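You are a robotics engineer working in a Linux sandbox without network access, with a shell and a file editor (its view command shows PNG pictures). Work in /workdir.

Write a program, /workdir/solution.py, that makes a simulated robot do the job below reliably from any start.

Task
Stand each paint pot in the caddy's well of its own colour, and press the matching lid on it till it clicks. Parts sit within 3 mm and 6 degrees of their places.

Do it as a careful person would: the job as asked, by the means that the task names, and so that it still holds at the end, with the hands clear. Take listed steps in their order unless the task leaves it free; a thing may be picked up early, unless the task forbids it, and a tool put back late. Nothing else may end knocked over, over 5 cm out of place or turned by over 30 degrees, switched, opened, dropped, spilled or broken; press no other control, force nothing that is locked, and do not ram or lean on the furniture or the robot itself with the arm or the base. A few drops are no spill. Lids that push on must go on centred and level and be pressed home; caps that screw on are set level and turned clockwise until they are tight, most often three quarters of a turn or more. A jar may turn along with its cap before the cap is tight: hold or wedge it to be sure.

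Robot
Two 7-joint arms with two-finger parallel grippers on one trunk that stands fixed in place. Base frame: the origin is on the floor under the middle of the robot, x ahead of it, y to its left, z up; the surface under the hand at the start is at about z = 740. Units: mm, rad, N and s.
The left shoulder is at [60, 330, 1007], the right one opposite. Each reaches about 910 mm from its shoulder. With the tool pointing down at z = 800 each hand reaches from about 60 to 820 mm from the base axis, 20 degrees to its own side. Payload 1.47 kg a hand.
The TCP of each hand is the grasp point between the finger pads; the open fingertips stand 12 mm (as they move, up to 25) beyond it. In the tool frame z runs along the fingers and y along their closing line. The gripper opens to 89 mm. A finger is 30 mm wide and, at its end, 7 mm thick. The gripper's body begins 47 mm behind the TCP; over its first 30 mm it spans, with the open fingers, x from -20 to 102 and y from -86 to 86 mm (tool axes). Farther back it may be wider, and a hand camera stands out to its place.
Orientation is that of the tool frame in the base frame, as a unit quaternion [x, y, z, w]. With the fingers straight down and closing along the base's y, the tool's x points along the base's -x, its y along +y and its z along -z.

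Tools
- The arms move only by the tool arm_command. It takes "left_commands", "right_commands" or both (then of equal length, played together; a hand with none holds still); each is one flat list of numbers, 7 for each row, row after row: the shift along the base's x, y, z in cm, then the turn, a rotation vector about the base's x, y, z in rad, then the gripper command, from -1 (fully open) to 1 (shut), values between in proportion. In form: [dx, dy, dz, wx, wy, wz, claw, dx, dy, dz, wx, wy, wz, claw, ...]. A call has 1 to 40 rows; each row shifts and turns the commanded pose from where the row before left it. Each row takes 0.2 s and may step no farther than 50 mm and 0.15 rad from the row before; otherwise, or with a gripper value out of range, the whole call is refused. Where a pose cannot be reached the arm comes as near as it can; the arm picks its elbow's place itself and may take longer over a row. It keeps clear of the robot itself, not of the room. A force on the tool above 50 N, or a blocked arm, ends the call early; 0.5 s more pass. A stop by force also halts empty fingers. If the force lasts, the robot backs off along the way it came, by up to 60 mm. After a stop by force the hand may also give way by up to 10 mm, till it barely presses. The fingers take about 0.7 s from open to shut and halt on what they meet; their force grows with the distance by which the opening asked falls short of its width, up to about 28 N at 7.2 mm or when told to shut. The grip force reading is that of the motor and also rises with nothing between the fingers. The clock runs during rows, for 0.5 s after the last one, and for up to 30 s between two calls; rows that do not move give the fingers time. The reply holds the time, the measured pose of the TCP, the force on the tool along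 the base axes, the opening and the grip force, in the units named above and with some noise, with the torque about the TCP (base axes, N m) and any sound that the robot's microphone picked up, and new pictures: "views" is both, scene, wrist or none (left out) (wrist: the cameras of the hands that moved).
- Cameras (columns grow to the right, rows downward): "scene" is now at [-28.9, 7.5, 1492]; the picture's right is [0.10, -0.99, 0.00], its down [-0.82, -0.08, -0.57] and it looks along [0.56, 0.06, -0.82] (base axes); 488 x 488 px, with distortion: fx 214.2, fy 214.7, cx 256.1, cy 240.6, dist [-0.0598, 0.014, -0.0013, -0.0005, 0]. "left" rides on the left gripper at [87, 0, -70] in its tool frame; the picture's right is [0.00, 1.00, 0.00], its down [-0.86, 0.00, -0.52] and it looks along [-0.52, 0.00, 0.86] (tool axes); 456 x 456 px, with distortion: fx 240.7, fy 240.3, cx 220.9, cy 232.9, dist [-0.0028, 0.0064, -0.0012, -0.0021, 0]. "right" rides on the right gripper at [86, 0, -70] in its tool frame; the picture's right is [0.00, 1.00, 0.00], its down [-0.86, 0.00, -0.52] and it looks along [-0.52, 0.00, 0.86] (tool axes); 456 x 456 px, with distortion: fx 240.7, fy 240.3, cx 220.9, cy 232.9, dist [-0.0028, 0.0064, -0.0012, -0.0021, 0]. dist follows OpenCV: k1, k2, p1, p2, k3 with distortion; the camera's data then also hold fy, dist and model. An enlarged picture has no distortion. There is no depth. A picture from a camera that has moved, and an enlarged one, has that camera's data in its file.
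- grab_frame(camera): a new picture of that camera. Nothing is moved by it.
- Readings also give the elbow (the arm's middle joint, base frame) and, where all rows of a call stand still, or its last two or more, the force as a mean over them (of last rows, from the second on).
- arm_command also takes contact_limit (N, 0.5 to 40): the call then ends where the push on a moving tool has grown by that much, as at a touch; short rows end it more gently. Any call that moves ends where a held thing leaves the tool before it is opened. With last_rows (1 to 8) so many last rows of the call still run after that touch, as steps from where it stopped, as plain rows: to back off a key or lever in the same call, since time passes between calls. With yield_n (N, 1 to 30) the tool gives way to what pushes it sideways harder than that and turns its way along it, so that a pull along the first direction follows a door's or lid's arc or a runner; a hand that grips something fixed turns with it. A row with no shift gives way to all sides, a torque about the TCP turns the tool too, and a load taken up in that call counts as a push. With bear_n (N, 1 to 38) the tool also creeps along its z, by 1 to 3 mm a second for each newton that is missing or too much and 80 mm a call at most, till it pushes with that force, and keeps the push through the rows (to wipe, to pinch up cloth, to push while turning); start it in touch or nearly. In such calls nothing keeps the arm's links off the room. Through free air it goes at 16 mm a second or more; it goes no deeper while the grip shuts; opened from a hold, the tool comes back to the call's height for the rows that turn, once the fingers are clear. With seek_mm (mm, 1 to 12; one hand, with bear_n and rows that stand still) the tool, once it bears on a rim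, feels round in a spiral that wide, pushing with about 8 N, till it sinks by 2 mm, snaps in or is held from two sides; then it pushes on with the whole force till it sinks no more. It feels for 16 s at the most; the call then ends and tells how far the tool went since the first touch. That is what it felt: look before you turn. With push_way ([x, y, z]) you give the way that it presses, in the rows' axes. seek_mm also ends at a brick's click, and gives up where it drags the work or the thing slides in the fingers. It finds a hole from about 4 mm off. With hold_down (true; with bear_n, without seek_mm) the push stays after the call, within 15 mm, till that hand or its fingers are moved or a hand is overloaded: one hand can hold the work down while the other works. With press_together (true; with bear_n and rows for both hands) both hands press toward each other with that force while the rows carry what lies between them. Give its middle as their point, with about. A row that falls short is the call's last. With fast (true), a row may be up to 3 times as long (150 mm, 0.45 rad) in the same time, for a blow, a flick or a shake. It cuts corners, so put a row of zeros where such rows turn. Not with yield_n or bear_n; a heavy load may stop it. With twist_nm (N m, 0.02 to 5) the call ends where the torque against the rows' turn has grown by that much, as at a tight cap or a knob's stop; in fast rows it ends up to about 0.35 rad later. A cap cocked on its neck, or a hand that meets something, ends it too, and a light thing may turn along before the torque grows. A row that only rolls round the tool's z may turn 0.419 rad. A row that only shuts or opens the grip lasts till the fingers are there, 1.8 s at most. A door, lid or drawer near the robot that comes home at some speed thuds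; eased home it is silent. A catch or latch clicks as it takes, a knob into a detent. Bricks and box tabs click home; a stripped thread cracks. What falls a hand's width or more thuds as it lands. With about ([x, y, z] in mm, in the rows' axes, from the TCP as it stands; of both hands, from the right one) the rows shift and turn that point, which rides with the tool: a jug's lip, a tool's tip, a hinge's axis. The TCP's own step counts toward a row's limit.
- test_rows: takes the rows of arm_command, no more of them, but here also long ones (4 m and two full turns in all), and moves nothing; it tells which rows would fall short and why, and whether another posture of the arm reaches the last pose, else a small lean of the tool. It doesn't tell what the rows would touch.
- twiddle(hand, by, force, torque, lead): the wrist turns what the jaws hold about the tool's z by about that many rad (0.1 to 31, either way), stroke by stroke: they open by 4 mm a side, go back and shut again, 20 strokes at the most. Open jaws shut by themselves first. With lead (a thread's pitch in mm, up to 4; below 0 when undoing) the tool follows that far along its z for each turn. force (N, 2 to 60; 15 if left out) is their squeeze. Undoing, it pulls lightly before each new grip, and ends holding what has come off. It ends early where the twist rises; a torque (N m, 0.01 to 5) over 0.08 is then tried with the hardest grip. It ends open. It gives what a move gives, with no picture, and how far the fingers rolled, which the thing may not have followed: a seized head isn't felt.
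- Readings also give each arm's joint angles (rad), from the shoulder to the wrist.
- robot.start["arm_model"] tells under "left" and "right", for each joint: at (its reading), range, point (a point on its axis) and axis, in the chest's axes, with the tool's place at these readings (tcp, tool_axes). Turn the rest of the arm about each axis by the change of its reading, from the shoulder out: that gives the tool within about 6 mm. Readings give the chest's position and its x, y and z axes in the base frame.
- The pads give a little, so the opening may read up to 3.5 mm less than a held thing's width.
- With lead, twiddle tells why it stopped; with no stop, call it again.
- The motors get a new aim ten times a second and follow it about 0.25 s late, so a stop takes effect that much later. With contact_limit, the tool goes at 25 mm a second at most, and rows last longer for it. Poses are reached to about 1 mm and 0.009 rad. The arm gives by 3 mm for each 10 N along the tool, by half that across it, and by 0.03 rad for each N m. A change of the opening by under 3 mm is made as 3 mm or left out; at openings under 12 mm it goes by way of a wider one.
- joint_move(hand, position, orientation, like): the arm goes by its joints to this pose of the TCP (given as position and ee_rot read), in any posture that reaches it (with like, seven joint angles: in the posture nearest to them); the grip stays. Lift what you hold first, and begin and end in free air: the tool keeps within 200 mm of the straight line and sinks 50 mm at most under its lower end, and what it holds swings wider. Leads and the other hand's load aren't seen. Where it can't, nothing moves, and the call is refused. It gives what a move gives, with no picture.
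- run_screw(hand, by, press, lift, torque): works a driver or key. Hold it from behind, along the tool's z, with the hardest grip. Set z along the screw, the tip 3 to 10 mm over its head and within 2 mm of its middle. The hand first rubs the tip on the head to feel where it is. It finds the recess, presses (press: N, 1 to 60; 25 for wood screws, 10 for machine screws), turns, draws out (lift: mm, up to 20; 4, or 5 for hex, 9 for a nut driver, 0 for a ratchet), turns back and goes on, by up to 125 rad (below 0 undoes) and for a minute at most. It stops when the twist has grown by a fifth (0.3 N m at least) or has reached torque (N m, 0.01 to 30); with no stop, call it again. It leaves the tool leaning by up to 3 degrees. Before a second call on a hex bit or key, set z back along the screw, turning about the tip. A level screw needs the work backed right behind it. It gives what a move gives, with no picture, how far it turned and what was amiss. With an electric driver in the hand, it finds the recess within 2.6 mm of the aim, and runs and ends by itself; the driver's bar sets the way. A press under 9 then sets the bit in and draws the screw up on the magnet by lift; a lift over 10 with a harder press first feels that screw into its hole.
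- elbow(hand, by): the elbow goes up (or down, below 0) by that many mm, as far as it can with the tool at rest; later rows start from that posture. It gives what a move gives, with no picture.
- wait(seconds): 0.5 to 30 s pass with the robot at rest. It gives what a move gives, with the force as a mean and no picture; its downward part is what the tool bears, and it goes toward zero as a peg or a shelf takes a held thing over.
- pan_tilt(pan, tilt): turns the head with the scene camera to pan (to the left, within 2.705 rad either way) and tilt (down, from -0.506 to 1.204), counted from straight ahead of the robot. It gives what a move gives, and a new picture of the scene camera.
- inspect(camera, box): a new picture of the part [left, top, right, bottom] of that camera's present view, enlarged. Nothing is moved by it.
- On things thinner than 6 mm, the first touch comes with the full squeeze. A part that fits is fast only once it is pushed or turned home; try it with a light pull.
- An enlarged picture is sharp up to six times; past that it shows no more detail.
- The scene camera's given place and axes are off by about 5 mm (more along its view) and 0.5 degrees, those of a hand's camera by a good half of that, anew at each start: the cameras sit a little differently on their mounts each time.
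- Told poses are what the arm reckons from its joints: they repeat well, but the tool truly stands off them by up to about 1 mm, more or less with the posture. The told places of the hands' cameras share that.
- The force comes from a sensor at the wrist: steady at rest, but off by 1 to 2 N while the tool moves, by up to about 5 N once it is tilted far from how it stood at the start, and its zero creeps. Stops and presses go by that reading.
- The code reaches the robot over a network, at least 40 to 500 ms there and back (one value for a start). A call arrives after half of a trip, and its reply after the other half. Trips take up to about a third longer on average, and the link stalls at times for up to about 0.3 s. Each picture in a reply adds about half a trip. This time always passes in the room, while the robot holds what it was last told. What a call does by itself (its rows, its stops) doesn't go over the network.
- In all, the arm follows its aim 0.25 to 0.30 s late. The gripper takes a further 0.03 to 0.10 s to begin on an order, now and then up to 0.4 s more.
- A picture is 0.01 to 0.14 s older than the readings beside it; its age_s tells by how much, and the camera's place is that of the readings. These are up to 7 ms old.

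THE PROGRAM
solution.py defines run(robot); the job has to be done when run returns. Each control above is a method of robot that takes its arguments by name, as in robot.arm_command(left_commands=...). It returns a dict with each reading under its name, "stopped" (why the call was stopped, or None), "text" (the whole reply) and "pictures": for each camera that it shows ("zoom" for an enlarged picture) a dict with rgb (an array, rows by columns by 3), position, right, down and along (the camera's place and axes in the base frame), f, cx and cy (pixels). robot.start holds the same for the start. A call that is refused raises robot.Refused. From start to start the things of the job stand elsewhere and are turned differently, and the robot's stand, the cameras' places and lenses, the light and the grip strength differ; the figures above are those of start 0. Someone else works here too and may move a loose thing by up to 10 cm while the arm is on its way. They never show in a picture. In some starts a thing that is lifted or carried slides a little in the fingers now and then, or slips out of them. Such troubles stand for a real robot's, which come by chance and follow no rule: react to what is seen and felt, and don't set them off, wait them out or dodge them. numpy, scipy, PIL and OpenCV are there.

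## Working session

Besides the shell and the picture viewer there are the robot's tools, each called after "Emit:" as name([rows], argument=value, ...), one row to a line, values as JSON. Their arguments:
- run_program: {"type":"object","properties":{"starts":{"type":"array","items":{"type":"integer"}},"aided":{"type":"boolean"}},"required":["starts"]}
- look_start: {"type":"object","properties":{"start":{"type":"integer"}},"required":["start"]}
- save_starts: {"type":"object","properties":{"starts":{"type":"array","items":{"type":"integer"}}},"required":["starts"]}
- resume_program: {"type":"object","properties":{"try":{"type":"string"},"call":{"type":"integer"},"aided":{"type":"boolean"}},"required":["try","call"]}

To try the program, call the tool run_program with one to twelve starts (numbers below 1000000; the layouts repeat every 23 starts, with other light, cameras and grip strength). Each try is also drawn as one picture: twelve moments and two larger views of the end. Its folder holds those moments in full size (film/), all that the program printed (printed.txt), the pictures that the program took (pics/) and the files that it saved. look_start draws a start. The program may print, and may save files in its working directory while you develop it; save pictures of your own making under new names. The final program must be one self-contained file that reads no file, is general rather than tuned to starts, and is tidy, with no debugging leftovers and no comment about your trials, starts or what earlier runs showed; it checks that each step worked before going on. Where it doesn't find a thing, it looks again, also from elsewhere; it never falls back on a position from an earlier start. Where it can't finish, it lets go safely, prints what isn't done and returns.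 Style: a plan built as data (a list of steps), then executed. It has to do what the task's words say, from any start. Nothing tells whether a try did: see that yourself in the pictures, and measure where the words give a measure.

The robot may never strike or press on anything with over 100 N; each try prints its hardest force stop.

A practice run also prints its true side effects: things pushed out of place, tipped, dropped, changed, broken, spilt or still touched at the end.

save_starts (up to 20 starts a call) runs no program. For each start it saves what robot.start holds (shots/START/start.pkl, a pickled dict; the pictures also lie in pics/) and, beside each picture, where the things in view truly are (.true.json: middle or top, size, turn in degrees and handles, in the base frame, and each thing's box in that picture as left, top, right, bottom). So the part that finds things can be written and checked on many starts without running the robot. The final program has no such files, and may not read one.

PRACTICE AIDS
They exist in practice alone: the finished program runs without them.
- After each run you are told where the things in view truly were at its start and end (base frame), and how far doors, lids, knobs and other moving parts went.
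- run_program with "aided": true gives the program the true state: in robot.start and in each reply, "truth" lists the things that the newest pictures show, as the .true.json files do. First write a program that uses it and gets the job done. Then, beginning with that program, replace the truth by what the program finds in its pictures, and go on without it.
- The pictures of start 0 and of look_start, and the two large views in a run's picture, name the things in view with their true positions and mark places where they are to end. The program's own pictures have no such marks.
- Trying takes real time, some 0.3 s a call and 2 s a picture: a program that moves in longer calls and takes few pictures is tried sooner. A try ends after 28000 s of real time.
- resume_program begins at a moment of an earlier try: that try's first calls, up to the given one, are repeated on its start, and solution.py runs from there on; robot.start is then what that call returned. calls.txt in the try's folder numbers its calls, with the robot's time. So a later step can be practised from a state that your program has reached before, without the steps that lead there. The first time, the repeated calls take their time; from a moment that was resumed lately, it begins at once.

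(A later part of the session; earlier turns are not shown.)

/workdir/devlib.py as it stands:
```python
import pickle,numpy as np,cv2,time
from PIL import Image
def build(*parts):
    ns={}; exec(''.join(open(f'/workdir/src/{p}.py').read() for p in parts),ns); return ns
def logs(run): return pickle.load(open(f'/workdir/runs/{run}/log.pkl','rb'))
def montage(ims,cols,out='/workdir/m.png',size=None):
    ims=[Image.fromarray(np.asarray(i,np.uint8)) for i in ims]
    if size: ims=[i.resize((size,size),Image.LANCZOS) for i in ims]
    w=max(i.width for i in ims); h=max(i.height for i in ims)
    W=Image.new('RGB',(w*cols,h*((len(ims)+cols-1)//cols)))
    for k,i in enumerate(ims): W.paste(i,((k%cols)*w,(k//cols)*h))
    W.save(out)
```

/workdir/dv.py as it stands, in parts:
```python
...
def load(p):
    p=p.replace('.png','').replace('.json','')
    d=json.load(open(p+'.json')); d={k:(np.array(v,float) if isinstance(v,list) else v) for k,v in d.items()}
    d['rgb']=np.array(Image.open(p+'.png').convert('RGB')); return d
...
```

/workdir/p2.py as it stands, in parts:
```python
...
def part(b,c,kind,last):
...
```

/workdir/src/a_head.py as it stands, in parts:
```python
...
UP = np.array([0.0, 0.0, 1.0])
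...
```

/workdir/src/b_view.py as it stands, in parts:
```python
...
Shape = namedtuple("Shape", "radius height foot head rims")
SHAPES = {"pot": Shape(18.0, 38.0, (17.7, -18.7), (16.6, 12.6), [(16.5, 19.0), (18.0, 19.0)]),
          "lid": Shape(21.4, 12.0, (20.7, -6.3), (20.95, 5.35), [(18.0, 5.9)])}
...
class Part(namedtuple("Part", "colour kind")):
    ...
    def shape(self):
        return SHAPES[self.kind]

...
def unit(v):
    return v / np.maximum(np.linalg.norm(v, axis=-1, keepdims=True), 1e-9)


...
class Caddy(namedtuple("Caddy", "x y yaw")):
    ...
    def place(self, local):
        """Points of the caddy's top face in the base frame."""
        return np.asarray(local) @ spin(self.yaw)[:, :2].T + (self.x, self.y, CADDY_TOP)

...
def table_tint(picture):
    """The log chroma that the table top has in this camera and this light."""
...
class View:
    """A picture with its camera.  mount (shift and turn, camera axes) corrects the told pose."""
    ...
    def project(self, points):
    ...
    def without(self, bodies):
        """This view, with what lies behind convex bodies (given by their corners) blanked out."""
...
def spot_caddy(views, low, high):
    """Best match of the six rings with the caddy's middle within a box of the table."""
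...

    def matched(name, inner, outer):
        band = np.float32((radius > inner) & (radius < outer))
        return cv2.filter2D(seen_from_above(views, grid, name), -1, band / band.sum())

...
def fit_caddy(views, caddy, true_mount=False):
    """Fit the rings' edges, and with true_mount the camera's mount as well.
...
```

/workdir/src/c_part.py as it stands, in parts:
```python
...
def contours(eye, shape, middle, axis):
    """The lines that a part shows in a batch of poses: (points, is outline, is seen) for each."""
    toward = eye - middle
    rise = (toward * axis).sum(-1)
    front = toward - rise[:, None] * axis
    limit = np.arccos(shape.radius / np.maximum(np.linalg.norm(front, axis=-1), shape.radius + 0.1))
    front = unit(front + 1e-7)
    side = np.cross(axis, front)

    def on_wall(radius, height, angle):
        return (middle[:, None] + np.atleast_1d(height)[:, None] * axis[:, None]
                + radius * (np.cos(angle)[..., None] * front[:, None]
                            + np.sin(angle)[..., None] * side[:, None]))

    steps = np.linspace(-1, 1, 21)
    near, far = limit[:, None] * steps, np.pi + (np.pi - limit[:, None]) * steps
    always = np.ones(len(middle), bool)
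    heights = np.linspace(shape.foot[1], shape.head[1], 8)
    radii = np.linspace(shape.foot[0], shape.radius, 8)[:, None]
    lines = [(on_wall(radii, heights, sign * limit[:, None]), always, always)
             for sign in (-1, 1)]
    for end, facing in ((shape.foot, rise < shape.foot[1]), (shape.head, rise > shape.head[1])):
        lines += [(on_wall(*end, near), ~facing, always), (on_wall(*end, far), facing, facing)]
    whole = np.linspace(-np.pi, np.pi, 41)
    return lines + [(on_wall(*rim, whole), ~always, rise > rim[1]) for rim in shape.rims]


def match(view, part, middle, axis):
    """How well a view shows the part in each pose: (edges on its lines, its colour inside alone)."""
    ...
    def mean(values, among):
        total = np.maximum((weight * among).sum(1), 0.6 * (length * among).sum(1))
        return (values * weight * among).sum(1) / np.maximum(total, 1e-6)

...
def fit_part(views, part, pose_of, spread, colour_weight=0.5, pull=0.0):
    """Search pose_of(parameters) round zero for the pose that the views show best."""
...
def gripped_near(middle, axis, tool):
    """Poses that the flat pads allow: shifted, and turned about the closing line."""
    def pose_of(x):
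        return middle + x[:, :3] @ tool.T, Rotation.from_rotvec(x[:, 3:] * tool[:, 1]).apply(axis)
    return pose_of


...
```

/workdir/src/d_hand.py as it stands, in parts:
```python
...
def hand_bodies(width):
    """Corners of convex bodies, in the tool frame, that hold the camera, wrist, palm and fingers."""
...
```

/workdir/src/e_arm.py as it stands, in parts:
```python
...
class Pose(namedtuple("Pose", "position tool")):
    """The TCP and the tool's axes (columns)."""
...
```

```bash
cd /workdir && wc -l src/*; ls runs/010_start5; sed -n 1,75p runs/010_start5/dev.txt | cut -c1-210
```

```text
   16 src/a_head.py
  254 src/b_view.py
  106 src/c_part.py
   32 src/d_hand.py
  151 src/e_arm.py
   59 src/f_room.py
  288 src/g_job.py
  906 total
calls.txt
dev.txt
film
film.png
log.pkl
pics
printed.txt
solution.py
1   l j 0  [329.8, 478.3, 949.3] F [0.0, 0.0, 0.1] w 88.7 t 4.0  [-0.496, -0.55, -0.007, 2.597, -0.005, 1.093, -0.503]
2   r j 0  [330.2, -478.8, 949.5] F [-0.5, 0.1, 0.5] w 88.7 t 7.0  [-0.494, -0.543, -0.009, 2.59, -0.003, 1.1, -0.503]
9 == take_stock
9 CADDY [655.4 -37.5 357.6] 700 []
9 CADDY [655.4 -37.5 357.6] 699 []
9 STOCK {'redp': 1.14, 'redl': 1.23, 'orap': 1.07, 'oral': 1.24, 'yelp': 1.0, 'yell': 1.24, 'grep': 0.99, 'grel': 1.12, 'blup': 1.04, 'blul': 1.15, 'purp': 1.09, 'purl': 1.15} [0. 0. 0.]
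9 == true_camera left
10   l a 13  [621.6, -16.2, 862.9] F [0.2, 0.3, 0.3] w 88.7 t 16.5  
11   l a 2  [621.0, -15.5, 862.6] F [-0.1, 0.1, 0.2] w 88.7 t 17.4  
12   l a 10  [661.2, -11.7, 866.0] F [-0.1, 0.1, 0.0] w 88.7 t 20.4  
13   l a 2  [660.9, -11.9, 865.7] F [-0.2, 0.0, 0.1] w 88.7 t 21.4  
14   l a 18  [634.4, -55.1, 865.5] F [0.0, -0.1, -0.2] w 88.7 t 25.8  
15   l a 2  [634.5, -55.0, 865.5] F [-0.1, -0.1, 0.0] w 88.7 t 26.7  
15 CADDY [654.  -39.5 357.8] 1205 [ 2.6 -1.2 -0.1  0.   0.  -0. ]
15 == true_camera right
16   l a 14  [329.6, 478.7, 949.6] F [0.1, -0.2, 0.1] w 88.7 t 31.4  
17   r a 12  [618.5, -58.0, 862.4] F [0.2, 0.0, 0.5] w 88.7 t 34.4  
18   r a 2  [617.8, -57.8, 862.6] F [-0.2, -0.2, 0.2] w 88.7 t 35.4  
19   r a 10  [634.5, -20.4, 865.8] F [0.1, 0.3, -0.2] w 88.7 t 38.4  
20   r a 2  [634.5, -20.5, 865.7] F [-0.1, 0.4, -0.2] w 88.7 t 39.3  
21   r a 18  [656.8, -65.8, 865.0] F [-0.2, 0.1, 0.1] w 88.7 t 43.7  
22   r a 2  [656.6, -65.3, 865.0] F [-0.4, 0.0, 0.0] w 88.7 t 44.7  
22 CADDY [653.3 -39.5 357.6] 1162 [ 2.1 -3.6  3.3  0.  -0.  -0. ]
22 == take_stock
22 CADDY [653.3 -39.5 357.6] 703 []
22 CADDY [653.3 -39.5 357.6] 699 []
22 STOCK {'redp': 1.14, 'redl': 1.23, 'orap': 1.07, 'oral': 1.24, 'yelp': 1.0, 'yell': 1.24, 'grep': 0.99, 'grel': 1.12, 'blup': 1.04, 'blul': 1.15, 'purp': 1.09, 'purl': 1.15} [-2.1 -2.   0. ]
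22 == stand_pot yellow
22 GRIP left 0
23   r a 12  [331.0, -478.2, 950.1] F [-0.2, 0.0, 0.3] w 88.7 t 55.4  
24   l a 10  [587.2, 142.6, 839.6] F [-0.2, -0.1, 0.2] w 51.9 t 58.9  
25   l a 2  [587.4, 141.5, 838.5] F [-0.1, -0.1, 0.2] w 51.9 t 60.6  
25 FIT the yellow pot 2 [585.5 139.3 759. ] lean 0.0 score 0.96 err [-0.5 -0.7  0. ] 0
26   l a 2  [585.4, 139.4, 810.6] F [0.0, 0.1, 0.1] w 51.9 t 61.9  
27   l a 2  [585.4, 139.4, 810.9] F [0.0, 0.0, 0.3] w 51.9 t 62.9  
27 FIT the yellow pot 2 [586.1 138.9 759. ] lean 0.0 score 0.89 err [ 0.1 -1.1  0. ] 0
28   l a 8 ['contact_limit'] [586.6, 138.4, 781.5] F [0.1, -0.4, 0.8] w 51.9 t 65.3  
29   l a 1  [586.3, 138.6, 781.2] F [-0.2, 0.0, 0.5] w 36.0 t 66.4  
30   l a 5  [585.8, 138.6, 845.2] F [-0.1, 0.1, -0.2] w 36.0 t 68.0  
31   l a 5  [592.3, 23.0, 845.3] F [0.3, -0.1, -0.6] w 36.0 t 69.7  
32   l a 2  [592.3, 23.1, 845.1] F [0.0, 0.1, -0.1] w 36.0 t 70.7  
33 FIT the yellow pot 4 [591.1  22.7 822.5] lean 0.5 score 0.57 err [ 0.1 -0.3 -0.5] 0
33 CADDY [653.6 -39.4 357.8] 273 []
33 CADDY [653.6 -39.4 357.8] 273 []
34   l a 2  [624.1, 6.1, 845.5] F [0.1, -0.2, 0.1] w 36.0 t 72.4  
35   l a 4  [622.9, 6.3, 813.0] F [-0.2, 0.2, -0.4] w 36.0 t 73.8  
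36   l a 11 ['contact_limit'] [624.3, 5.7, 792.9] F [-1.1, 0.3, 2.1] w 36.0 t 76.6  
36 SHORT -0.8
37   l a 1  [624.1, 5.7, 791.8] F [0.0, -0.1, 0.3] w 44.4 t 77.5  
38   l a 3  [624.5, 6.5, 828.3] F [0.0, 0.2, 0.1] w 44.4 t 78.7  
39   l a 2  [624.4, 6.4, 828.0] F [0.0, 0.2, 0.2] w 44.4 t 79.7  
39 FIT the yellow pot 4 [623.    5.6 770.2] lean 1.0 score 0.63 err [ 0.  -0.4 -0.8] 0
39 == stand_pot orange
39 GRIP left 0
40   l a 8  [718.5, 305.9, 839.0] F [-0.1, -0.9, 0.1] w 51.6 t 83.3  
41   l a 2  [718.8, 307.6, 838.8] F [-0.1, 0.0, 0.1] w 51.6 t 84.3  
41 FIT the orange pot 2 [713.9 305.8 759. ] lean 0.0 score 0.95 err [-0.1 -1.2  0. ] 0
42   l a 2  [713.6, 305.5, 810.6] F [0.1, -0.1, 0.3] w 51.6 t 85.5  
43   l a 2  [713.6, 305.5, 810.8] F [0.0, 0.0, 0.1] w 51.6 t 86.5  
43 FIT the orange pot 2 [713.8 306.1 759. ] lean 0.0 score 0.92 err [-0.2 -0.9  0. ] 0
44   l a 8 ['contact_limit'] [714.8, 307.1, 781.0] F [0.2, 0.1, 0.3] w 51.6 t 88.9  
45   l a 1  [714.7, 307.1, 780.7] F [0.0, 0.1, 0.4] w 36.0 t 90.0  
46   l a 5  [714.0, 306.3, 844.7] F [-0.1, 0.2, -0.7] w 36.0 t 91.6  
47   l a 15  [537.3, 2.7, 844.5] F [0.2, 0.1, -0.3] w 36.0 t 95.3  
48   l a 2  [537.1, 2.5, 844.7] F [-0.2, -0.1, -0.3] w 36.0 t 96.2  
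49 FIT the orange pot 4 [536.8   1.8 822.4] lean 0.5 score 0.60 err [-0.2 -1.2 -0.6] 0
49 CADDY [653.4 -39.7 357.8] 211 []
49 CADDY [653.4 -39.7 357.8] 211 []
50   l a 2  [565.1, -18.1, 845.5] F [-0.1, -0.2, -0.1] w 36.0 t 98.1  
51   l a 4  [565.3, -16.9, 811.4] F [0.0, 0.1, -0.2] w 36.0 t 99.5  
52   l a 11 ['contact_limit'] [565.5, -18.4, 792.8] F [0.2, 0.4, 0.9] w 36.0 t 102.2  
52 SHORT -0.5
53   l a 1  [565.2, -18.5, 792.5] F [0.0, 0.1, 0.1] w 44.1 t 103.2  
54   l a 3  [565.1, -18.4, 828.0] F [0.1, 0.1, -0.1] w 44.1 t 104.4  
55   l a 2  [565.1, -18.6, 827.7] F [-0.1, 0.1, 0.0] w 44.1 t 105.4  
```

```bash
cd /workdir && grep -E "SHORT|GRIP|==|SETB|heard" runs/010_start5/dev.txt | cut -c1-150 | awk '{printf "%s | ", $0} /SHORT|heard|SETB/{print ""}' | cut -c1-230
```

```text
9 == take_stock | 9 == true_camera left | 15 == true_camera right | 22 == take_stock | 22 == stand_pot yellow | 22 GRIP left 0 | 36 SHORT -0.8 | 
39 == stand_pot orange | 39 GRIP left 0 | 52 SHORT -0.5 | 
55 == stand_pot red | 55 GRIP left 0 | 68 SHORT 0.0 | 
71 == stand_pot purple | 71 GRIP right 15 | 88 SHORT 10.0 | 
91 == stand_pot blue | 91 GRIP left 20 | 105 SHORT 0.1 | 
108 == stand_pot green | 108 GRIP left 5 | 121 SHORT -0.0 | 
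124 == lay_lid yellow | 124 GRIP right 0 | 138 SHORT -0.1 | 
141 == press_lid yellow | 145   r a 3 ['bear_n'] [632.1, 12.3, 819.8] F [-14.5, -10.7, 36.8] w 0.0 t 259.0 ['heard: snap']  | 
147 == lay_lid orange | 147 GRIP right 0 | 151 SETBACK the orange lid isn't where it was | 
151 == recover | 160 == take_stock | 160 == lay_lid orange | 160 GRIP right 0 | 173 SHORT -0.1 | 
176 == press_lid orange | 179   r a 3 ['bear_n'] [574.0, -11.5, 820.2] F [-8.6, -4.4, 22.9] w 0.0 t 306.9 ['heard: snap']  | 
181 == lay_lid red | 181 GRIP right 0 | 194 SHORT -0.2 | 
197 == press_lid red | 200   r a 3 ['bear_n'] [550.1, -74.9, 819.9] F [-9.7, -5.5, 23.4] w 0.0 t 336.8 ['heard: snap']  | 
202 == lay_lid purple | 202 GRIP right 30 | 218 SHORT 10.8 | 
228 SHORT 10.6 | 
238 SHORT 10.5 | 
248 SHORT 11.1 | 
258 SHORT 10.5 | 
258 SETBACK the purple lid doesn't go into its place | 
258 == recover | 268 == take_stock | 268 == lay_lid purple | 268 SETBACK the purple lid isn't to be seen | 
268 == recover | 275 == take_stock | 275 == lay_lid purple | 275 SETBACK the purple lid isn't to be seen | 
275 == recover | 282 == take_stock | 282 == lay_lid purple | 282 SETBACK the purple lid isn't to be seen | 
282 == press_lid purple | 284 SETBACK the purple lid doesn't lie on its pot | 
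284 == recover | 292 == take_stock | 292 == press_lid purple | 294 SETBACK the purple lid doesn't lie on its pot | 
294 == recover | 302 == take_stock | 302 == press_lid purple | 304 SETBACK the purple lid doesn't lie on its pot | 
304 == recover | 313 == take_stock | 313 == press_lid purple | 317   r a 3 ['bear_n'] [773.6, -83.1, 821.0] F [-13.1, -4.8, 34.0] w 0.0 t 469.3 ['heard: snap']  | 
320 == lay_lid blue | 320 GRIP left 20 | 334 SHORT -1.3 | 
337 == press_lid blue | 340   l a 3 ['bear_n'] [748.7, -26.4, 822.1] F [-8.1, 5.2, 17.5] w 0.0 t 510.5 ['heard: snap']  | 
342 == lay_lid green | 342 GRIP left 5 | 355 SHORT -1.0 | 
358 == press_lid green | 361   l a 3 ['bear_n'] [699.0, -1.9, 820.3] F [-8.4, 5.8, 19.4] w 0.0 t 541.4 ['heard: snap']  | 
```

```bash
cd /workdir && awk '$1>=71 && $1<=91 || $1>=141 && $1<=146 || $1>=208 && $1<=222 || $1>=282 && $1<=285 || $1>=313 && $1<=319' runs/010_start5/dev.txt | grep -v STOCK | cut -c1-170
```

```text
71   l a 2  [540.7, -78.3, 828.2] F [0.1, -0.3, 0.5] w 44.4 t 131.4  
71 FIT the red pot 4 [541.1 -79.6 770.6] lean 0.4 score 0.68 err [ 0.1 -0.6 -0.4] 0
71 == stand_pot purple
71 GRIP right 15
72   l a 14  [330.6, 477.8, 949.1] F [-0.1, 0.1, 0.2] w 44.4 t 136.9  
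73   r a 14  [405.3, 92.3, 842.2] F [-0.2, 0.0, -0.1] w 51.9 t 141.2  
74   r a 2  [404.2, 93.1, 841.1] F [-0.2, 0.5, 0.6] w 51.9 t 142.9  
74 FIT the purple pot 2 [404.9  91.4 759. ] lean 0.0 score 1.04 err [-1.1 -0.6  0. ] 0
75   r a 2  [404.3, 90.7, 813.8] F [-0.3, 0.4, 0.5] w 51.9 t 144.2  
76   r a 2  [404.6, 90.5, 814.1] F [-0.3, 0.4, 0.3] w 51.9 t 145.1  
76 FIT the purple pot 2 [405.2  91.2 759. ] lean 0.0 score 1.03 err [-0.8 -0.8  0. ] 0
77   r a 8 ['contact_limit'] [404.6, 91.0, 784.1] F [-0.3, 0.7, 0.5] w 51.9 t 147.5  
78   r a 1  [404.8, 91.3, 784.2] F [0.0, 0.3, 0.3] w 36.0 t 149.2  
79   r a 5  [404.1, 91.1, 848.2] F [-0.1, 0.0, -0.3] w 36.0 t 150.8  
80   r a 16  [731.4, -99.6, 847.9] F [-0.3, 0.1, -0.1] w 36.0 t 154.8  
81   r a 2  [731.3, -99.7, 848.0] F [-0.3, 0.3, -0.1] w 36.0 t 155.8  
82 FIT the purple pot 4 [ 730.4 -100.1  821.2] lean 2.2 score 0.62 err [-2.6 -1.1 -1.8] 0
82 CADDY [654.2 -39.  357.6] 227 []
82 CADDY [654.2 -39.  357.6] 228 []
83   r a 2  [763.3, -86.7, 850.0] F [-0.3, 0.9, 0.1] w 36.0 t 157.8  
84   r a 4  [763.3, -88.1, 816.2] F [-0.3, 0.2, 0.0] w 36.0 t 159.2  
85   r a 11 ['contact_limit'] [763.3, -87.8, 807.9] F [-0.9, 0.3, 0.0] w 36.0 t 161.3 ['stopped in row 8 (right hand): the force on the tool changed by as much as was ask
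86   r a 7 ['contact_limit'] [762.9, -88.1, 807.8] F [-0.5, 0.6, 0.0] w 36.0 t 162.6 ['stopped in row 4 (right hand): the force on the tool changed by as much as was aske
87   r a 7 ['contact_limit'] [762.9, -88.1, 807.8] F [-1.1, 0.5, 0.2] w 36.0 t 163.7 ['stopped in row 3 (right hand): the force on the tool changed by as much as was aske
88   r a 7 ['contact_limit'] [762.9, -88.0, 807.8] F [-0.9, 0.4, 0.5] w 36.0 t 164.8 ['stopped in row 3 (right hand): the force on the tool changed by as much as was aske
88 SHORT 10.0
89   r a 1  [763.8, -87.8, 807.9] F [-0.5, 0.5, 0.5] w 43.5 t 165.8  
90   r a 2  [763.4, -87.4, 831.7] F [-0.3, 0.2, -0.1] w 43.5 t 166.8  
91   r a 2  [763.3, -87.4, 831.3] F [-0.3, 0.1, 0.0] w 43.5 t 167.7  
91 FIT the purple pot 4 [756.6 -93.  770.1] lean 4.3 score 0.57 err [-5.4 -4.  -6.9] 18
91 == stand_pot blue
91 GRIP left 20
141   r a 2  [621.5, 5.6, 827.0] F [-0.2, 0.4, 0.1] w 50.5 t 251.9  
141 FIT the yellow lid 4 [622.3   5.8 789.2] lean 1.0 score 0.71 err [-0.7 -0.2  0.2] 0
141 == press_lid yellow
142   r a 4  [631.1, 10.9, 834.5] F [-0.2, 0.2, 0.6] w 0.0 t 254.2  
143   r a 9 ['contact_limit'] [631.6, 11.6, 821.6] F [0.0, 0.3, 0.8] w 0.0 t 256.6 ['stopped in row 9 (right hand): the force on the tool changed by as much as was asked;
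144   r a 3 ['bear_n'] [632.3, 12.3, 820.8] F [-7.3, -5.1, 21.8] w 0.0 t 257.8  
145   r a 3 ['bear_n'] [632.1, 12.3, 819.8] F [-14.5, -10.7, 36.8] w 0.0 t 259.0 ['heard: snap'] 
146   r a 2  [629.4, 9.6, 820.4] F [-0.2, 0.5, 0.5] w 0.0 t 259.9  
208   r a 1  [723.3, 111.5, 769.8] F [-0.4, -0.1, 0.3] w 42.3 t 348.0  
209   r a 5  [722.9, 111.6, 833.0] F [-0.3, 0.1, 0.7] w 42.3 t 349.5  
210   r a 9  [726.9, -102.1, 834.5] F [-0.2, 0.3, 0.5] w 42.3 t 352.0  
211   r a 2  [727.2, -101.8, 834.6] F [-0.4, 0.3, 0.2] w 42.3 t 352.9  
212 FIT the purple lid 4 [ 728.7 -101.5  810.3] lean 0.4 score 0.71 err [-0.3 -0.5 -0.7] 0
212 CADDY [654.3 -39.  357.6] 134 []
212 CADDY [654.3 -38.9 357.6] 132 []
213   r a 2  [762.9, -87.9, 834.0] F [-0.2, -0.1, 0.6] w 42.3 t 354.7  
214   r a 2  [762.3, -86.9, 825.4] F [-0.2, 0.7, 0.9] w 42.3 t 355.7  
215   r a 8 ['contact_limit'] [762.1, -87.0, 825.1] F [-1.5, 0.0, 1.4] w 42.3 t 357.0 ['stopped in row 4 (right hand): the force on the tool changed by as much as was ask
216   r a 7 ['contact_limit'] [762.1, -87.4, 824.6] F [-0.5, 0.2, 0.7] w 42.3 t 358.3 ['stopped in row 4 (right hand): the force on the tool changed by as much as was ask
217   r a 7 ['contact_limit'] [762.6, -87.9, 824.2] F [-0.7, -0.2, 0.9] w 42.3 t 359.7 ['stopped in row 4 (right hand): the force on the tool changed by as much as was as
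218   r a 7 ['contact_limit'] [762.4, -88.0, 824.1] F [-0.5, -0.3, 1.2] w 42.3 t 361.2 ['stopped in row 5 (right hand): the force on the tool changed by as much as was as
218 SHORT 10.8
219   r a 1  [762.4, -87.8, 834.2] F [0.0, 0.4, 0.6] w 42.3 t 362.0  
220   r a 2  [729.4, -99.1, 834.5] F [-0.7, 0.1, 0.5] w 42.3 t 363.0  
221   r a 2  [729.4, -98.7, 834.6] F [-0.6, 0.0, 0.7] w 42.3 t 364.0  
222 FIT the purple lid 4 [731.1 -98.5 810.2] lean 2.7 score 0.72 err [-0.9 -0.5 -0.8] 4
222 CADDY [654.6 -39.  357.6] 126 []
222 CADDY [654.5 -39.  357.6] 126 []
282 == take_stock
282 CADDY [652.2 -39.4 357.8] 368 []
282 CADDY [653.1 -39.4 357.7] 327 []
282 == lay_lid purple
282 SETBACK the purple lid isn't to be seen
282 == press_lid purple
283   r a 16  [770.2, -85.1, 833.6] F [-0.4, 0.3, 0.7] w 0.0 t 424.2  
284   r a 8 ['contact_limit'] [770.2, -84.9, 832.1] F [0.0, -0.2, 0.5] w 0.0 t 425.7 ['stopped in row 5 (right hand): the force on the tool changed by as much as was aske
284 SETBACK the purple lid doesn't lie on its pot
284 == recover
285   r a 14  [330.2, -478.0, 949.6] F [-0.3, 0.2, 0.4] w 0.0 t 429.3  
313 == take_stock
313 CADDY [652.2 -39.4 357.8] 373 []
313 CADDY [653.1 -39.5 357.7] 330 []
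313 == press_lid purple
314   r a 16  [771.6, -85.6, 835.3] F [-0.4, 0.0, 0.4] w 0.0 t 464.4  
315   r a 9 ['contact_limit'] [770.9, -84.7, 822.5] F [0.2, 0.0, 1.5] w 0.0 t 466.9 ['stopped in row 9 (right hand): the force on the tool changed by as much as was asked
316   r a 3 ['bear_n'] [772.0, -84.0, 821.7] F [-6.7, -3.3, 18.9] w 0.0 t 468.1  
317   r a 3 ['bear_n'] [773.6, -83.1, 821.0] F [-13.1, -4.8, 34.0] w 0.0 t 469.3 ['heard: snap'] 
318   r a 2  [768.0, -86.2, 821.0] F [0.7, 0.7, 5.1] w 0.0 t 470.2  
319   r a 2  [769.4, -85.0, 843.2] F [0.0, 0.1, 0.2] w 0.0 t 471.4  
```

View /workdir/runs/010_start5/film.png

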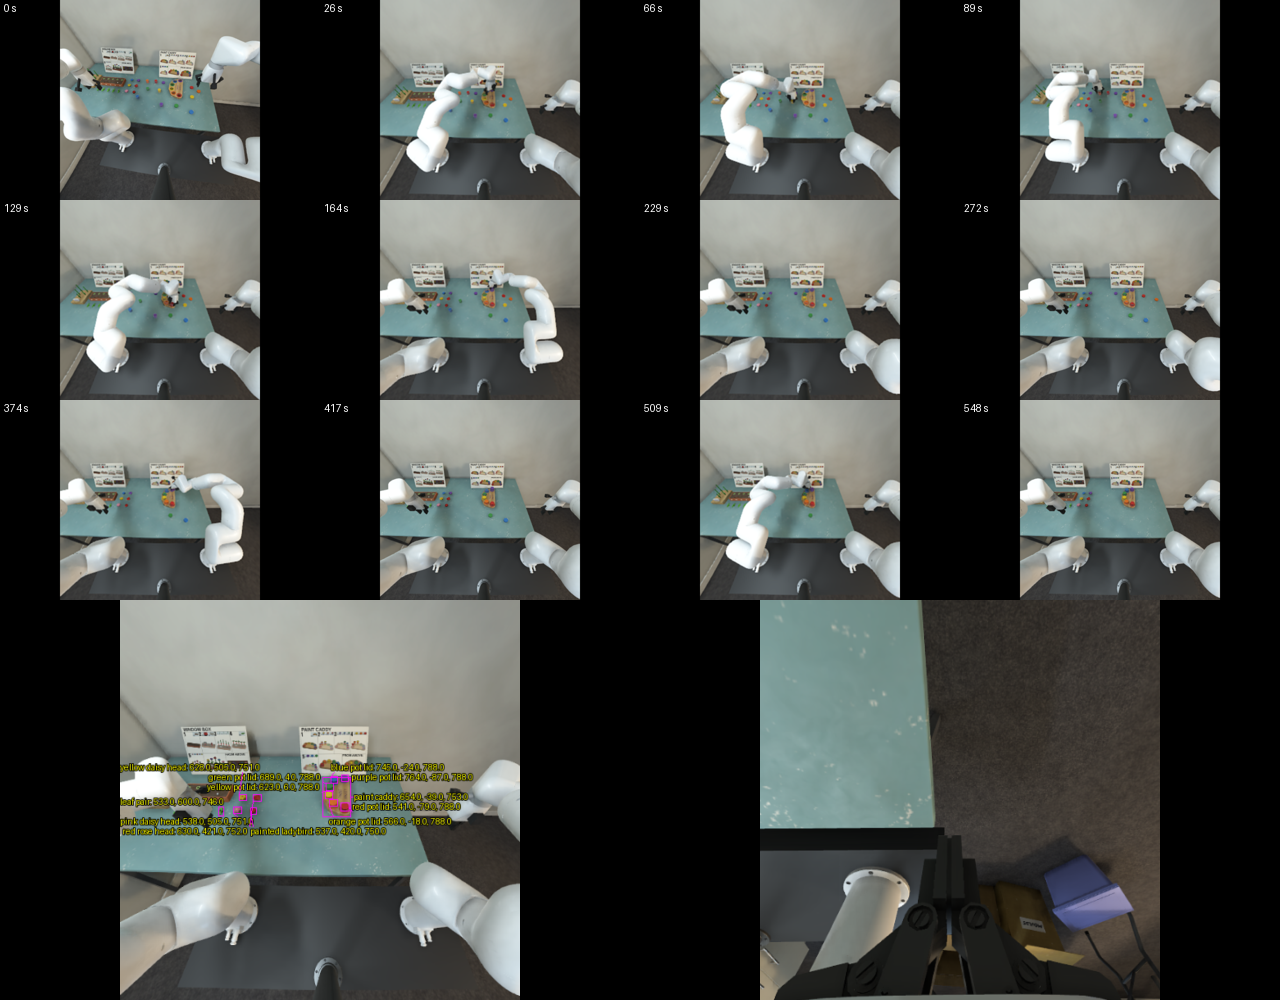

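```bash
cd /workdir && cat > cal.py <<'E'
from devlib import *
import glob,os
ns=build(*[os.path.basename(f)[:-3] for f in sorted(glob.glob('/workdir/src/[a-z]_*.py'))]); globals().update(ns)
np.set_printoptions(precision=2,suppress=True,linewidth=200)
def part_of(name): return Part(name.split()[0],'lid' if 'lid' in name else 'pot')
def name_of(p): return p.colour+(' paint pot' if p.kind=='pot' else ' pot lid')
def draw(v,part,s,box=60,scale=5):
    c=v.project(s.middle); x0,y0=(c-box).astype(int)
    M=np.float32([[scale,0,-x0*scale+(scale-1)/2],[0,scale,-y0*scale+(scale-1)/2]])
    im=cv2.warpAffine(v.picture['rgb'],M,(int(2*box*scale),)*2,flags=cv2.INTER_CUBIC)
    for P,o,se in contours(v.eye,part.shape,s.middle[None],s.axis[None]):
        if se[0]:
            for p in v.project(P[0]): cv2.circle(im,tuple((M@[*p,1]).round().astype(int).tolist()),1,(255,255,255) if o[0] else (0,0,0),-1)
    return im
class Run:
    """pictures of a dev run, with each hand's calibration"""
    def __init__(s,run):
        s.L=logs(run); s.cal={}; s.by={}; last=None
        for n,cam,pic,T,R in s.L:
            if cam in('left','right'): last=(cam,R)
            s.by[n]=(cam,pic,T,last)
        for h in('left','right'):
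            E=[e for e in s.L if e[1]==h][:3]
            if len(E)<3: continue
            tint=table_tint(E[0][2]); V=[s.mk(e[2],h,e[4],tint,np.zeros(6),.8) for e in E]; p=E[0][2]; c=p['position']+p['along']*0
            cad=spot_caddy(V[:1],c[:2]-130,c[:2]+130); cad,m,_=fit_caddy(V,cad,True); s.cal[h]=(tint,m); s.caddy=cad
    def pose(s,h,R): return Pose(np.array(R[h+'_position']),Rotation.from_quat(R[h+'_ee_rot']).as_matrix())
    def mk(s,pic,h,R,tint,m,blur):
        P=s.pose(h,R); return View(pic,tint,m,blur).without([P.place(c) for c in hand_bodies(R[h+'_width'])[2:]])
    def view(s,n,blur=None):
        cam,pic,T,(h,R)=s.by[n]; return s.mk(pic,h,R,*s.cal[h],blur or (1.5 if cam=='zoom' else .8)),s.pose(h,R),T
E
cat > t10.py <<'E'
from cal import *
r=Run('010_start5'); v,P,T=r.view(82); p=Part('purple','pot'); t=np.array(T[name_of(p)]['centre']); ims=[]
for sp,m in (([3,1,3,.04],t),([.6,.6,.6,.008],t),([.3,.3,.3,.005],np.array([730.4,-100.1,821.2]))):
    f=fit_part([v],p,gripped_near(m,UP,P.tool),sp,.2,0.01); print(f,match(v,p,f.middle[None],f.axis[None])); ims.append(draw(v,p,f,170,1.8))
    ray=unit(t-v.eye)
for d in np.arange(-3,6,1.):
    a=P.tool[:,1]; b=np.cross(ray,a)
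    f=fit_part([v],p,lambda x:(t+d*ray+x[:,:1]*a+x[:,1:2]*b,Rotation.from_rotvec(x[:,2:]*a).apply(UP)),[1,1,.03],.2); print(d,f.axis*57,np.ravel(match(v,p,f.middle[None],f.axis[None])))
montage(ims,3)
E
python t10.py
cat > solution.py <<'E'
import numpy as np
def run(robot):
    def go(d,n=1,still=0,**k):
        r=robot.arm_command(right_commands=([d[0]/10/n,d[1]/10/n,d[2]/10/n,0,0,0,1]*n if n else [])+[0,0,0,0,0,0,1]*still,**k)
        ex=[l[:300] for l in r['text'].split('\n') if not l.startswith(('left_','right_','chest','head','clock','left joints','right joints'))]
        print(d,r['right_position'],r['right_contact_force'],r['right_wrist_torque'],r['clock'],ex); return r
    go([0,0,-21],11,contact_limit=5)
    r=go([0,0,0],0,3,bear_n=8,seek_mm=3,push_way=[0,0,-1],views='wrist')
    print([t for t in r['truth'] if t['name'] in('purple paint pot','paint caddy')])
    go([0,0,0],0,2)
    r=robot.arm_command(right_commands=[0,0,0,0,0,0,0]); print(r['right_position'],r['right_contact_force'])
    r=robot.arm_command(right_commands=[0,0,1,0,0,0,0]*4,views='wrist'); print(r['right_position'],r['right_contact_force'])
    print([t for t in r['truth'] if t['name'] in('purple paint pot','paint caddy')])
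E
```

```text
Sighting(middle=array([ 730.37, -100.04,  821.09]), axis=array([0.04, 0.01, 1.  ]), score=np.float64(0.6181685630451947)) (array([0.48]), array([0.69]))
Sighting(middle=array([732.02, -99.57, 822.69]), axis=array([0., 0., 1.]), score=np.float64(0.5955296645887594)) (array([0.48]), array([0.58]))
Sighting(middle=array([730.5 , -99.98, 821.15]), axis=array([0.03, 0.01, 1.  ]), score=np.float64(0.6104869643684554)) (array([0.48]), array([0.68]))
-3.0 [ 8.15  2.81 56.34] [0.36 0.67]
-2.0 [-0.87 -0.3  56.99] [0.39 0.48]
-1.0 [-0.38 -0.13 57.  ] [0.42 0.53]
0.0 [ 0.35  0.12 57.  ] [0.46 0.57]
1.0 [ 0.44  0.15 57.  ] [0.48 0.59]
2.0 [ 1.8   0.62 56.97] [0.45 0.67]
3.0 [ 2.06  0.71 56.96] [0.48 0.69]
4.0 [ 2.32  0.8  56.95] [0.47 0.68]
5.0 [-0.56 -0.19 57.  ] [0.44 0.67]
```

Emit:
resume_program(try="010_start5", call=84, aided=true)

```text
start 5: the program ran to its end; ended at 168 s after 5 calls; force stops 0; side effects: none; picture: runs/011_start5/film.png
truly, at the start (base frame, mm): paint caddy middle [654.0, -39.0, 753.0], turned -2.0 degrees; red paint pot middle [722.0, 203.0, 759.0], turned 52.0 degrees; orange paint pot middle [714.0, 307.0, 759.0], turned -48.0 degrees; yellow paint pot middle [586.0, 140.0, 759.0], turned -128.0 degrees; green paint pot middle [593.0, 274.0, 759.0], turned 89.0 degrees; blue paint pot middle [470.0, 355.0, 759.0], turned 121.0 degrees; purple paint pot middle [406.0, 92.0, 759.0], turned 163.0 degrees; red pot lid middle [687.0, -225.0, 746.0], turned 103.0 degrees; orange pot lid middle [639.0, -301.0, 746.0], turned -140.0 degrees; yellow pot lid middle [549.0, -220.0, 746.0], turned -153.0 degrees; green pot lid middle [420.0, -56.0, 746.0], turned 154.0 degrees; blue pot lid middle [368.0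, -203.0, 746.0], turned 64.0 degrees; purple pot lid middle [725.0, 113.0, 746.0], turned -115.0 degrees; leaf pair middle [533.0, 600.0, 746.0], turned 9.0 degrees; leaf pair middle [533.0, 665.0, 746.0], turned -4.0 degrees; pink daisy head middle [538.0, 505.0, 751.0], turned -90.0 degrees
truly, at the end (base frame, mm): paint caddy middle [654.0, -39.0, 753.0], turned -2.0 degrees; red paint pot middle [541.0, -79.0, 771.0], turned 21.0 degrees; orange paint pot middle [565.0, -18.0, 771.0], turned -80.0 degrees; yellow paint pot middle [623.0, 6.0, 771.0], turned -139.0 degrees; green paint pot middle [593.0, 274.0, 759.0], turned 89.0 degrees; blue paint pot middle [470.0, 355.0, 759.0], turned 121.0 degrees; purple paint pot middle [765.0, -87.0, 771.0], turned 131.0 degrees; red pot lid middle [687.0, -225.0, 746.0], turned 103.0 degrees; orange pot lid middle [639.0, -301.0, 746.0], turned -140.0 degrees; yellow pot lid middle [549.0, -220.0, 746.0], turned -153.0 degrees; green pot lid middle [420.0, -56.0, 746.0], turned 154.0 degrees; blue pot lid middle [368.0, -203.0, 746.0], turned 64.0 degrees; purple pot lid middle [725.0, 113.0, 746.0], turned -115.0 degrees; leaflet middle [925.0, -25.0, 873.0], turned -88.0 degrees; pink daisy head middle [538.0, 505.0, 751.0], turned -90.0 degrees; painted ladybird middle [537.0, 420.0, 750.0], turned -90.0 degrees
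[0, 0, -21] [763.3, -87.8, 808.2] [-0.9, 0.3, 0.0] [-0.02, 0.0, -0.01] 161.3 ["stopped in row 8 (right hand): the force on the tool changed by as much as was asked; the commanded pose now lies on the row's line, as far along as the tool got"]
[0, 0, 0] [762.3, -88.0, 796.3] [-0.6, 0.2, 0.7] [0.04, -0.03, 0.0] 164.4 ['the right tool went since the first touch: [-1.0, -0.5, -12.0]', 'stopped in row 3 (right hand): it sank and bears again, or is held from two sides; the commanded pose is now the measured one']
[{'name': 'paint caddy', 'centre': [654.0, -39.0, 753.0], 'size': [291.0, 156.0, 26.0], 'yaw': -2.0, 'tilt': 0, 'foot_top_z': [740.0, 766.0]}, {'name': 'purple paint pot', 'centre': [765.0, -88.0, 771.0], 'size': [36.0, 36.0, 38.0], 'yaw': 131.0, 'tilt': 1, 'foot_top_z': [752.0, 790.0]}]
[0, 0, 0] [762.4, -87.9, 796.3] [-0.8, -0.1, 0.6] [0.01, -0.06, 0.0] 165.4 []
[762.4, -87.9, 796.2] [-0.3, 0.1, 0.4]
[762.4, -87.8, 835.6] [-0.2, 0.4, 0.1]
[{'name': 'paint caddy', 'centre': [654.0, -39.0, 753.0], 'size': [291.0, 156.0, 26.0], 'yaw': -2.0, 'tilt': 0, 'foot_top_z': [740.0, 766.0]}, {'name': 'purple paint pot', 'centre': [765.0, -87.0, 771.0], 'size': [36.0, 36.0, 38.0], 'yaw': 131.0, 'tilt': 0, 'foot_top_z': [752.0, 790.0]}]
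```

View /workdir/m.png

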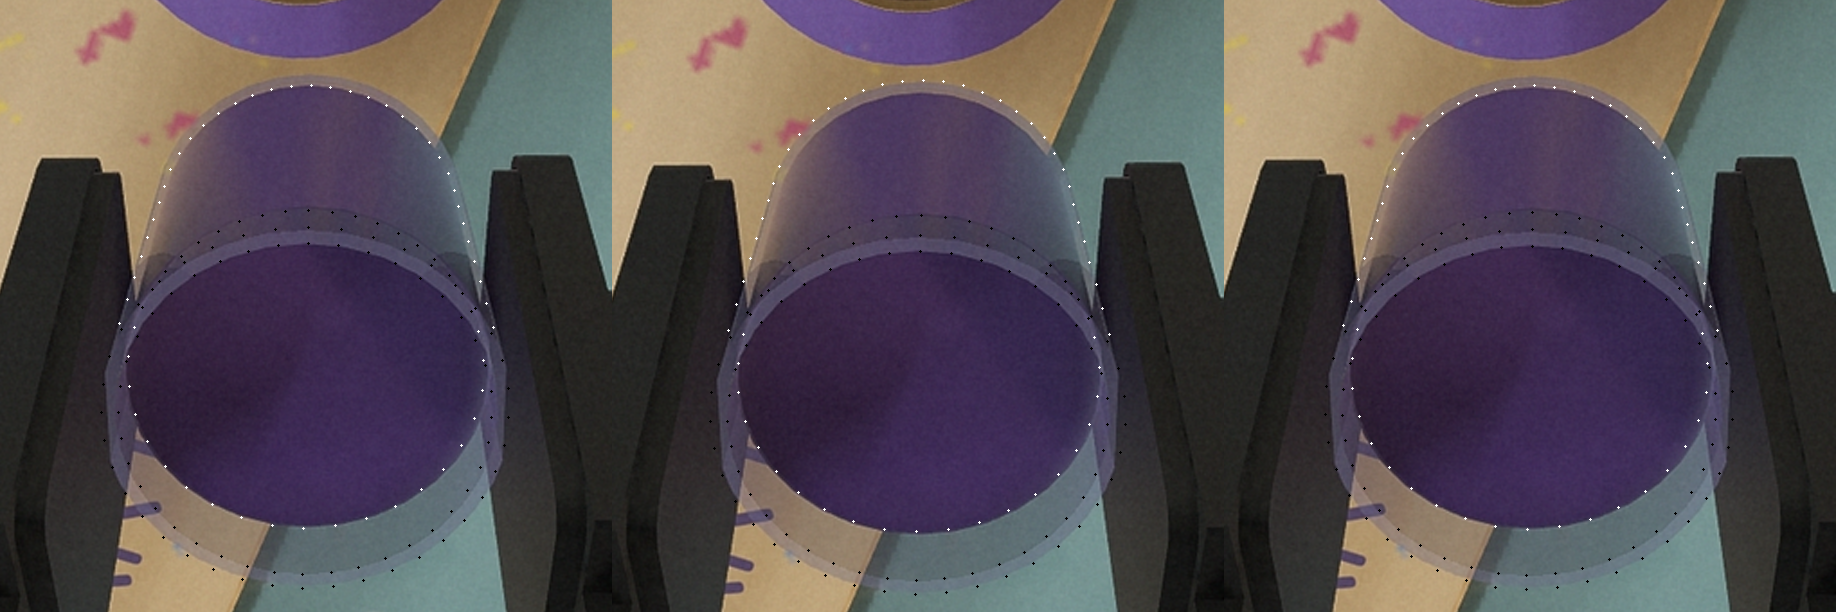

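```bash
cd /workdir && python - <<'E'
s=open('/workdir/src/c_part.py').read()
a=s.index('    whole = np.linspace'); b=s.index('def match')
s=s[:a]+'''    for radius, height in shape.rims:
        facing = (rise - height) * height > 0
        lines += [(on_wall(radius, height, near), ~always, facing | (radius > shape.head[0] - 1)),
                  (on_wall(radius, height, far), ~always, facing)]
    return lines


'''+s[b:]
s=s.replace("radii = np.linspace(shape.foot[0], shape.radius, 8)[:, None]\n    lines = [(on_wall(radii, heights,","lines = [(on_wall(shape.radius, heights,")
open('/workdir/src/c_part.py','w').write(s)
s=open('/workdir/src/b_view.py').read()
s=s.replace('(17.7, -18.7), (16.6, 12.6), [(16.5, 19.0), (18.0, 19.0)]','(16.6, -17.5), (16.6, 12.6), [(16.5, 19.0), (17.6, 19.0), (17.7, -18.7)]')
open('/workdir/src/b_view.py','w').write(s)
E
cat > held.py <<'E'
from cal import *
import re
def items(runs=()):
    out=[]; D=pickle.load(open('cal.pkl','rb'))
    for s in (2,4,6,9):
        for e in logs(f'008_start{s}'):
            if e['label']=='held' and e['width']>20:
                P=Pose(np.array(e['pose'][0]),Rotation.from_quat(e['pose'][1]).as_matrix())
                v=View(e['pic'],*D[s][e['hand']][:2],blur=1.5).without([P.place(c) for c in hand_bodies(e['width'])[2:]]); T=e['truth'][e['name']]
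                out.append(dict(v=v,p=part_of(e['name']),t=np.array(T['centre']),P=P,tilt=T['tilt'],id=(s,e['name'])))
    for run in runs:
        r=Run(run); lines=open(f'runs/{run}/dev.txt').read().split('\n')
        for l in lines:
            m=re.match(r'(\d+) FIT the (\w+) (\w+) 4',l)
            if m and r.by[int(m[1])][0]=='zoom':
                v,P,T=r.view(int(m[1])); p=Part(m[2],m[3]); T=T[name_of(p)]
                out.append(dict(v=v,p=p,t=np.array(T['centre']),P=P,tilt=T['tilt'],id=(run,int(m[1]))))
    for it in out: it['t']-=it['P'].tool[:,1]*((it['t']-it['P'].position)@it['P'].tool[:,1])
    return out
E
cat > t5.py <<'E'
from held import *
I=[i for i in items(['010_start5']) if i['p'].kind=='pot']; SH=ns['SHAPES']; kind='pot'
def pose(it,x):
    ray=unit(it['t']-it['v'].eye); a=it['P'].tool[:,1]; b=np.cross(ray,a)
    return it['t']+x[:,:1]*a+x[:,1:2]*b+x[:,3:4]*ray*.3,Rotation.from_rotvec(x[:,2:3]*a*0.3).apply(UP)
for rnd in range(3):
    for it in I: it['f']=fit_part([it['v']],it['p'],lambda x:pose(it,x),[1,1,.02,1],colour_weight=0.1,pull=0.01)
    sh=SH[kind]
    def tot(g):
        SH[kind]=Shape(g[10],sh.height,tuple(g[0:2]),tuple(g[2:4]),[tuple(x) for x in g[4:10].reshape(3,2)])
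        return -np.mean([match(it['v'],it['p'],it['f'].middle[None],it['f'].axis[None])[0][0] for it in I])
    g=np.r_[sh.foot,sh.head,np.ravel(sh.rims),sh.radius]
    for rep in range(2):
      for k in (0,2,4,6,8,1,3,5,7,9,10):
        ds=np.linspace(-.5,.5,11); sc=[tot(g+d*np.eye(11)[k]) for d in ds]; g[k]+=ds[np.argmin(sc)]
    print(kind,g,round(-tot(g),3),np.mean([(it['f'].middle-it['t'])@unit(it['t']-it['v'].eye) for it in I]))
montage([draw(it['v'],it['p'],it['f'],170,1.7) for it in I[-4:-1]+I[2:5]],3)
E
time python t5.py
```

```text
pot [ 16.7 -17.5  16.6  12.6  16.5  19.   17.7  19.   17.6 -18.7  17.9] 0.558 -0.07559880844685399
pot [ 16.7 -17.5  16.7  12.6  16.5  19.   17.7  19.   17.6 -18.6  17.9] 0.56 -0.06753845674314282
pot [ 16.7 -17.5  16.7  12.6  16.5  19.   17.7  19.   17.6 -18.6  17.9] 0.56 -0.07023120734727406
real	1m0.118s
user	1m0.026s
sys	0m3.729s
```

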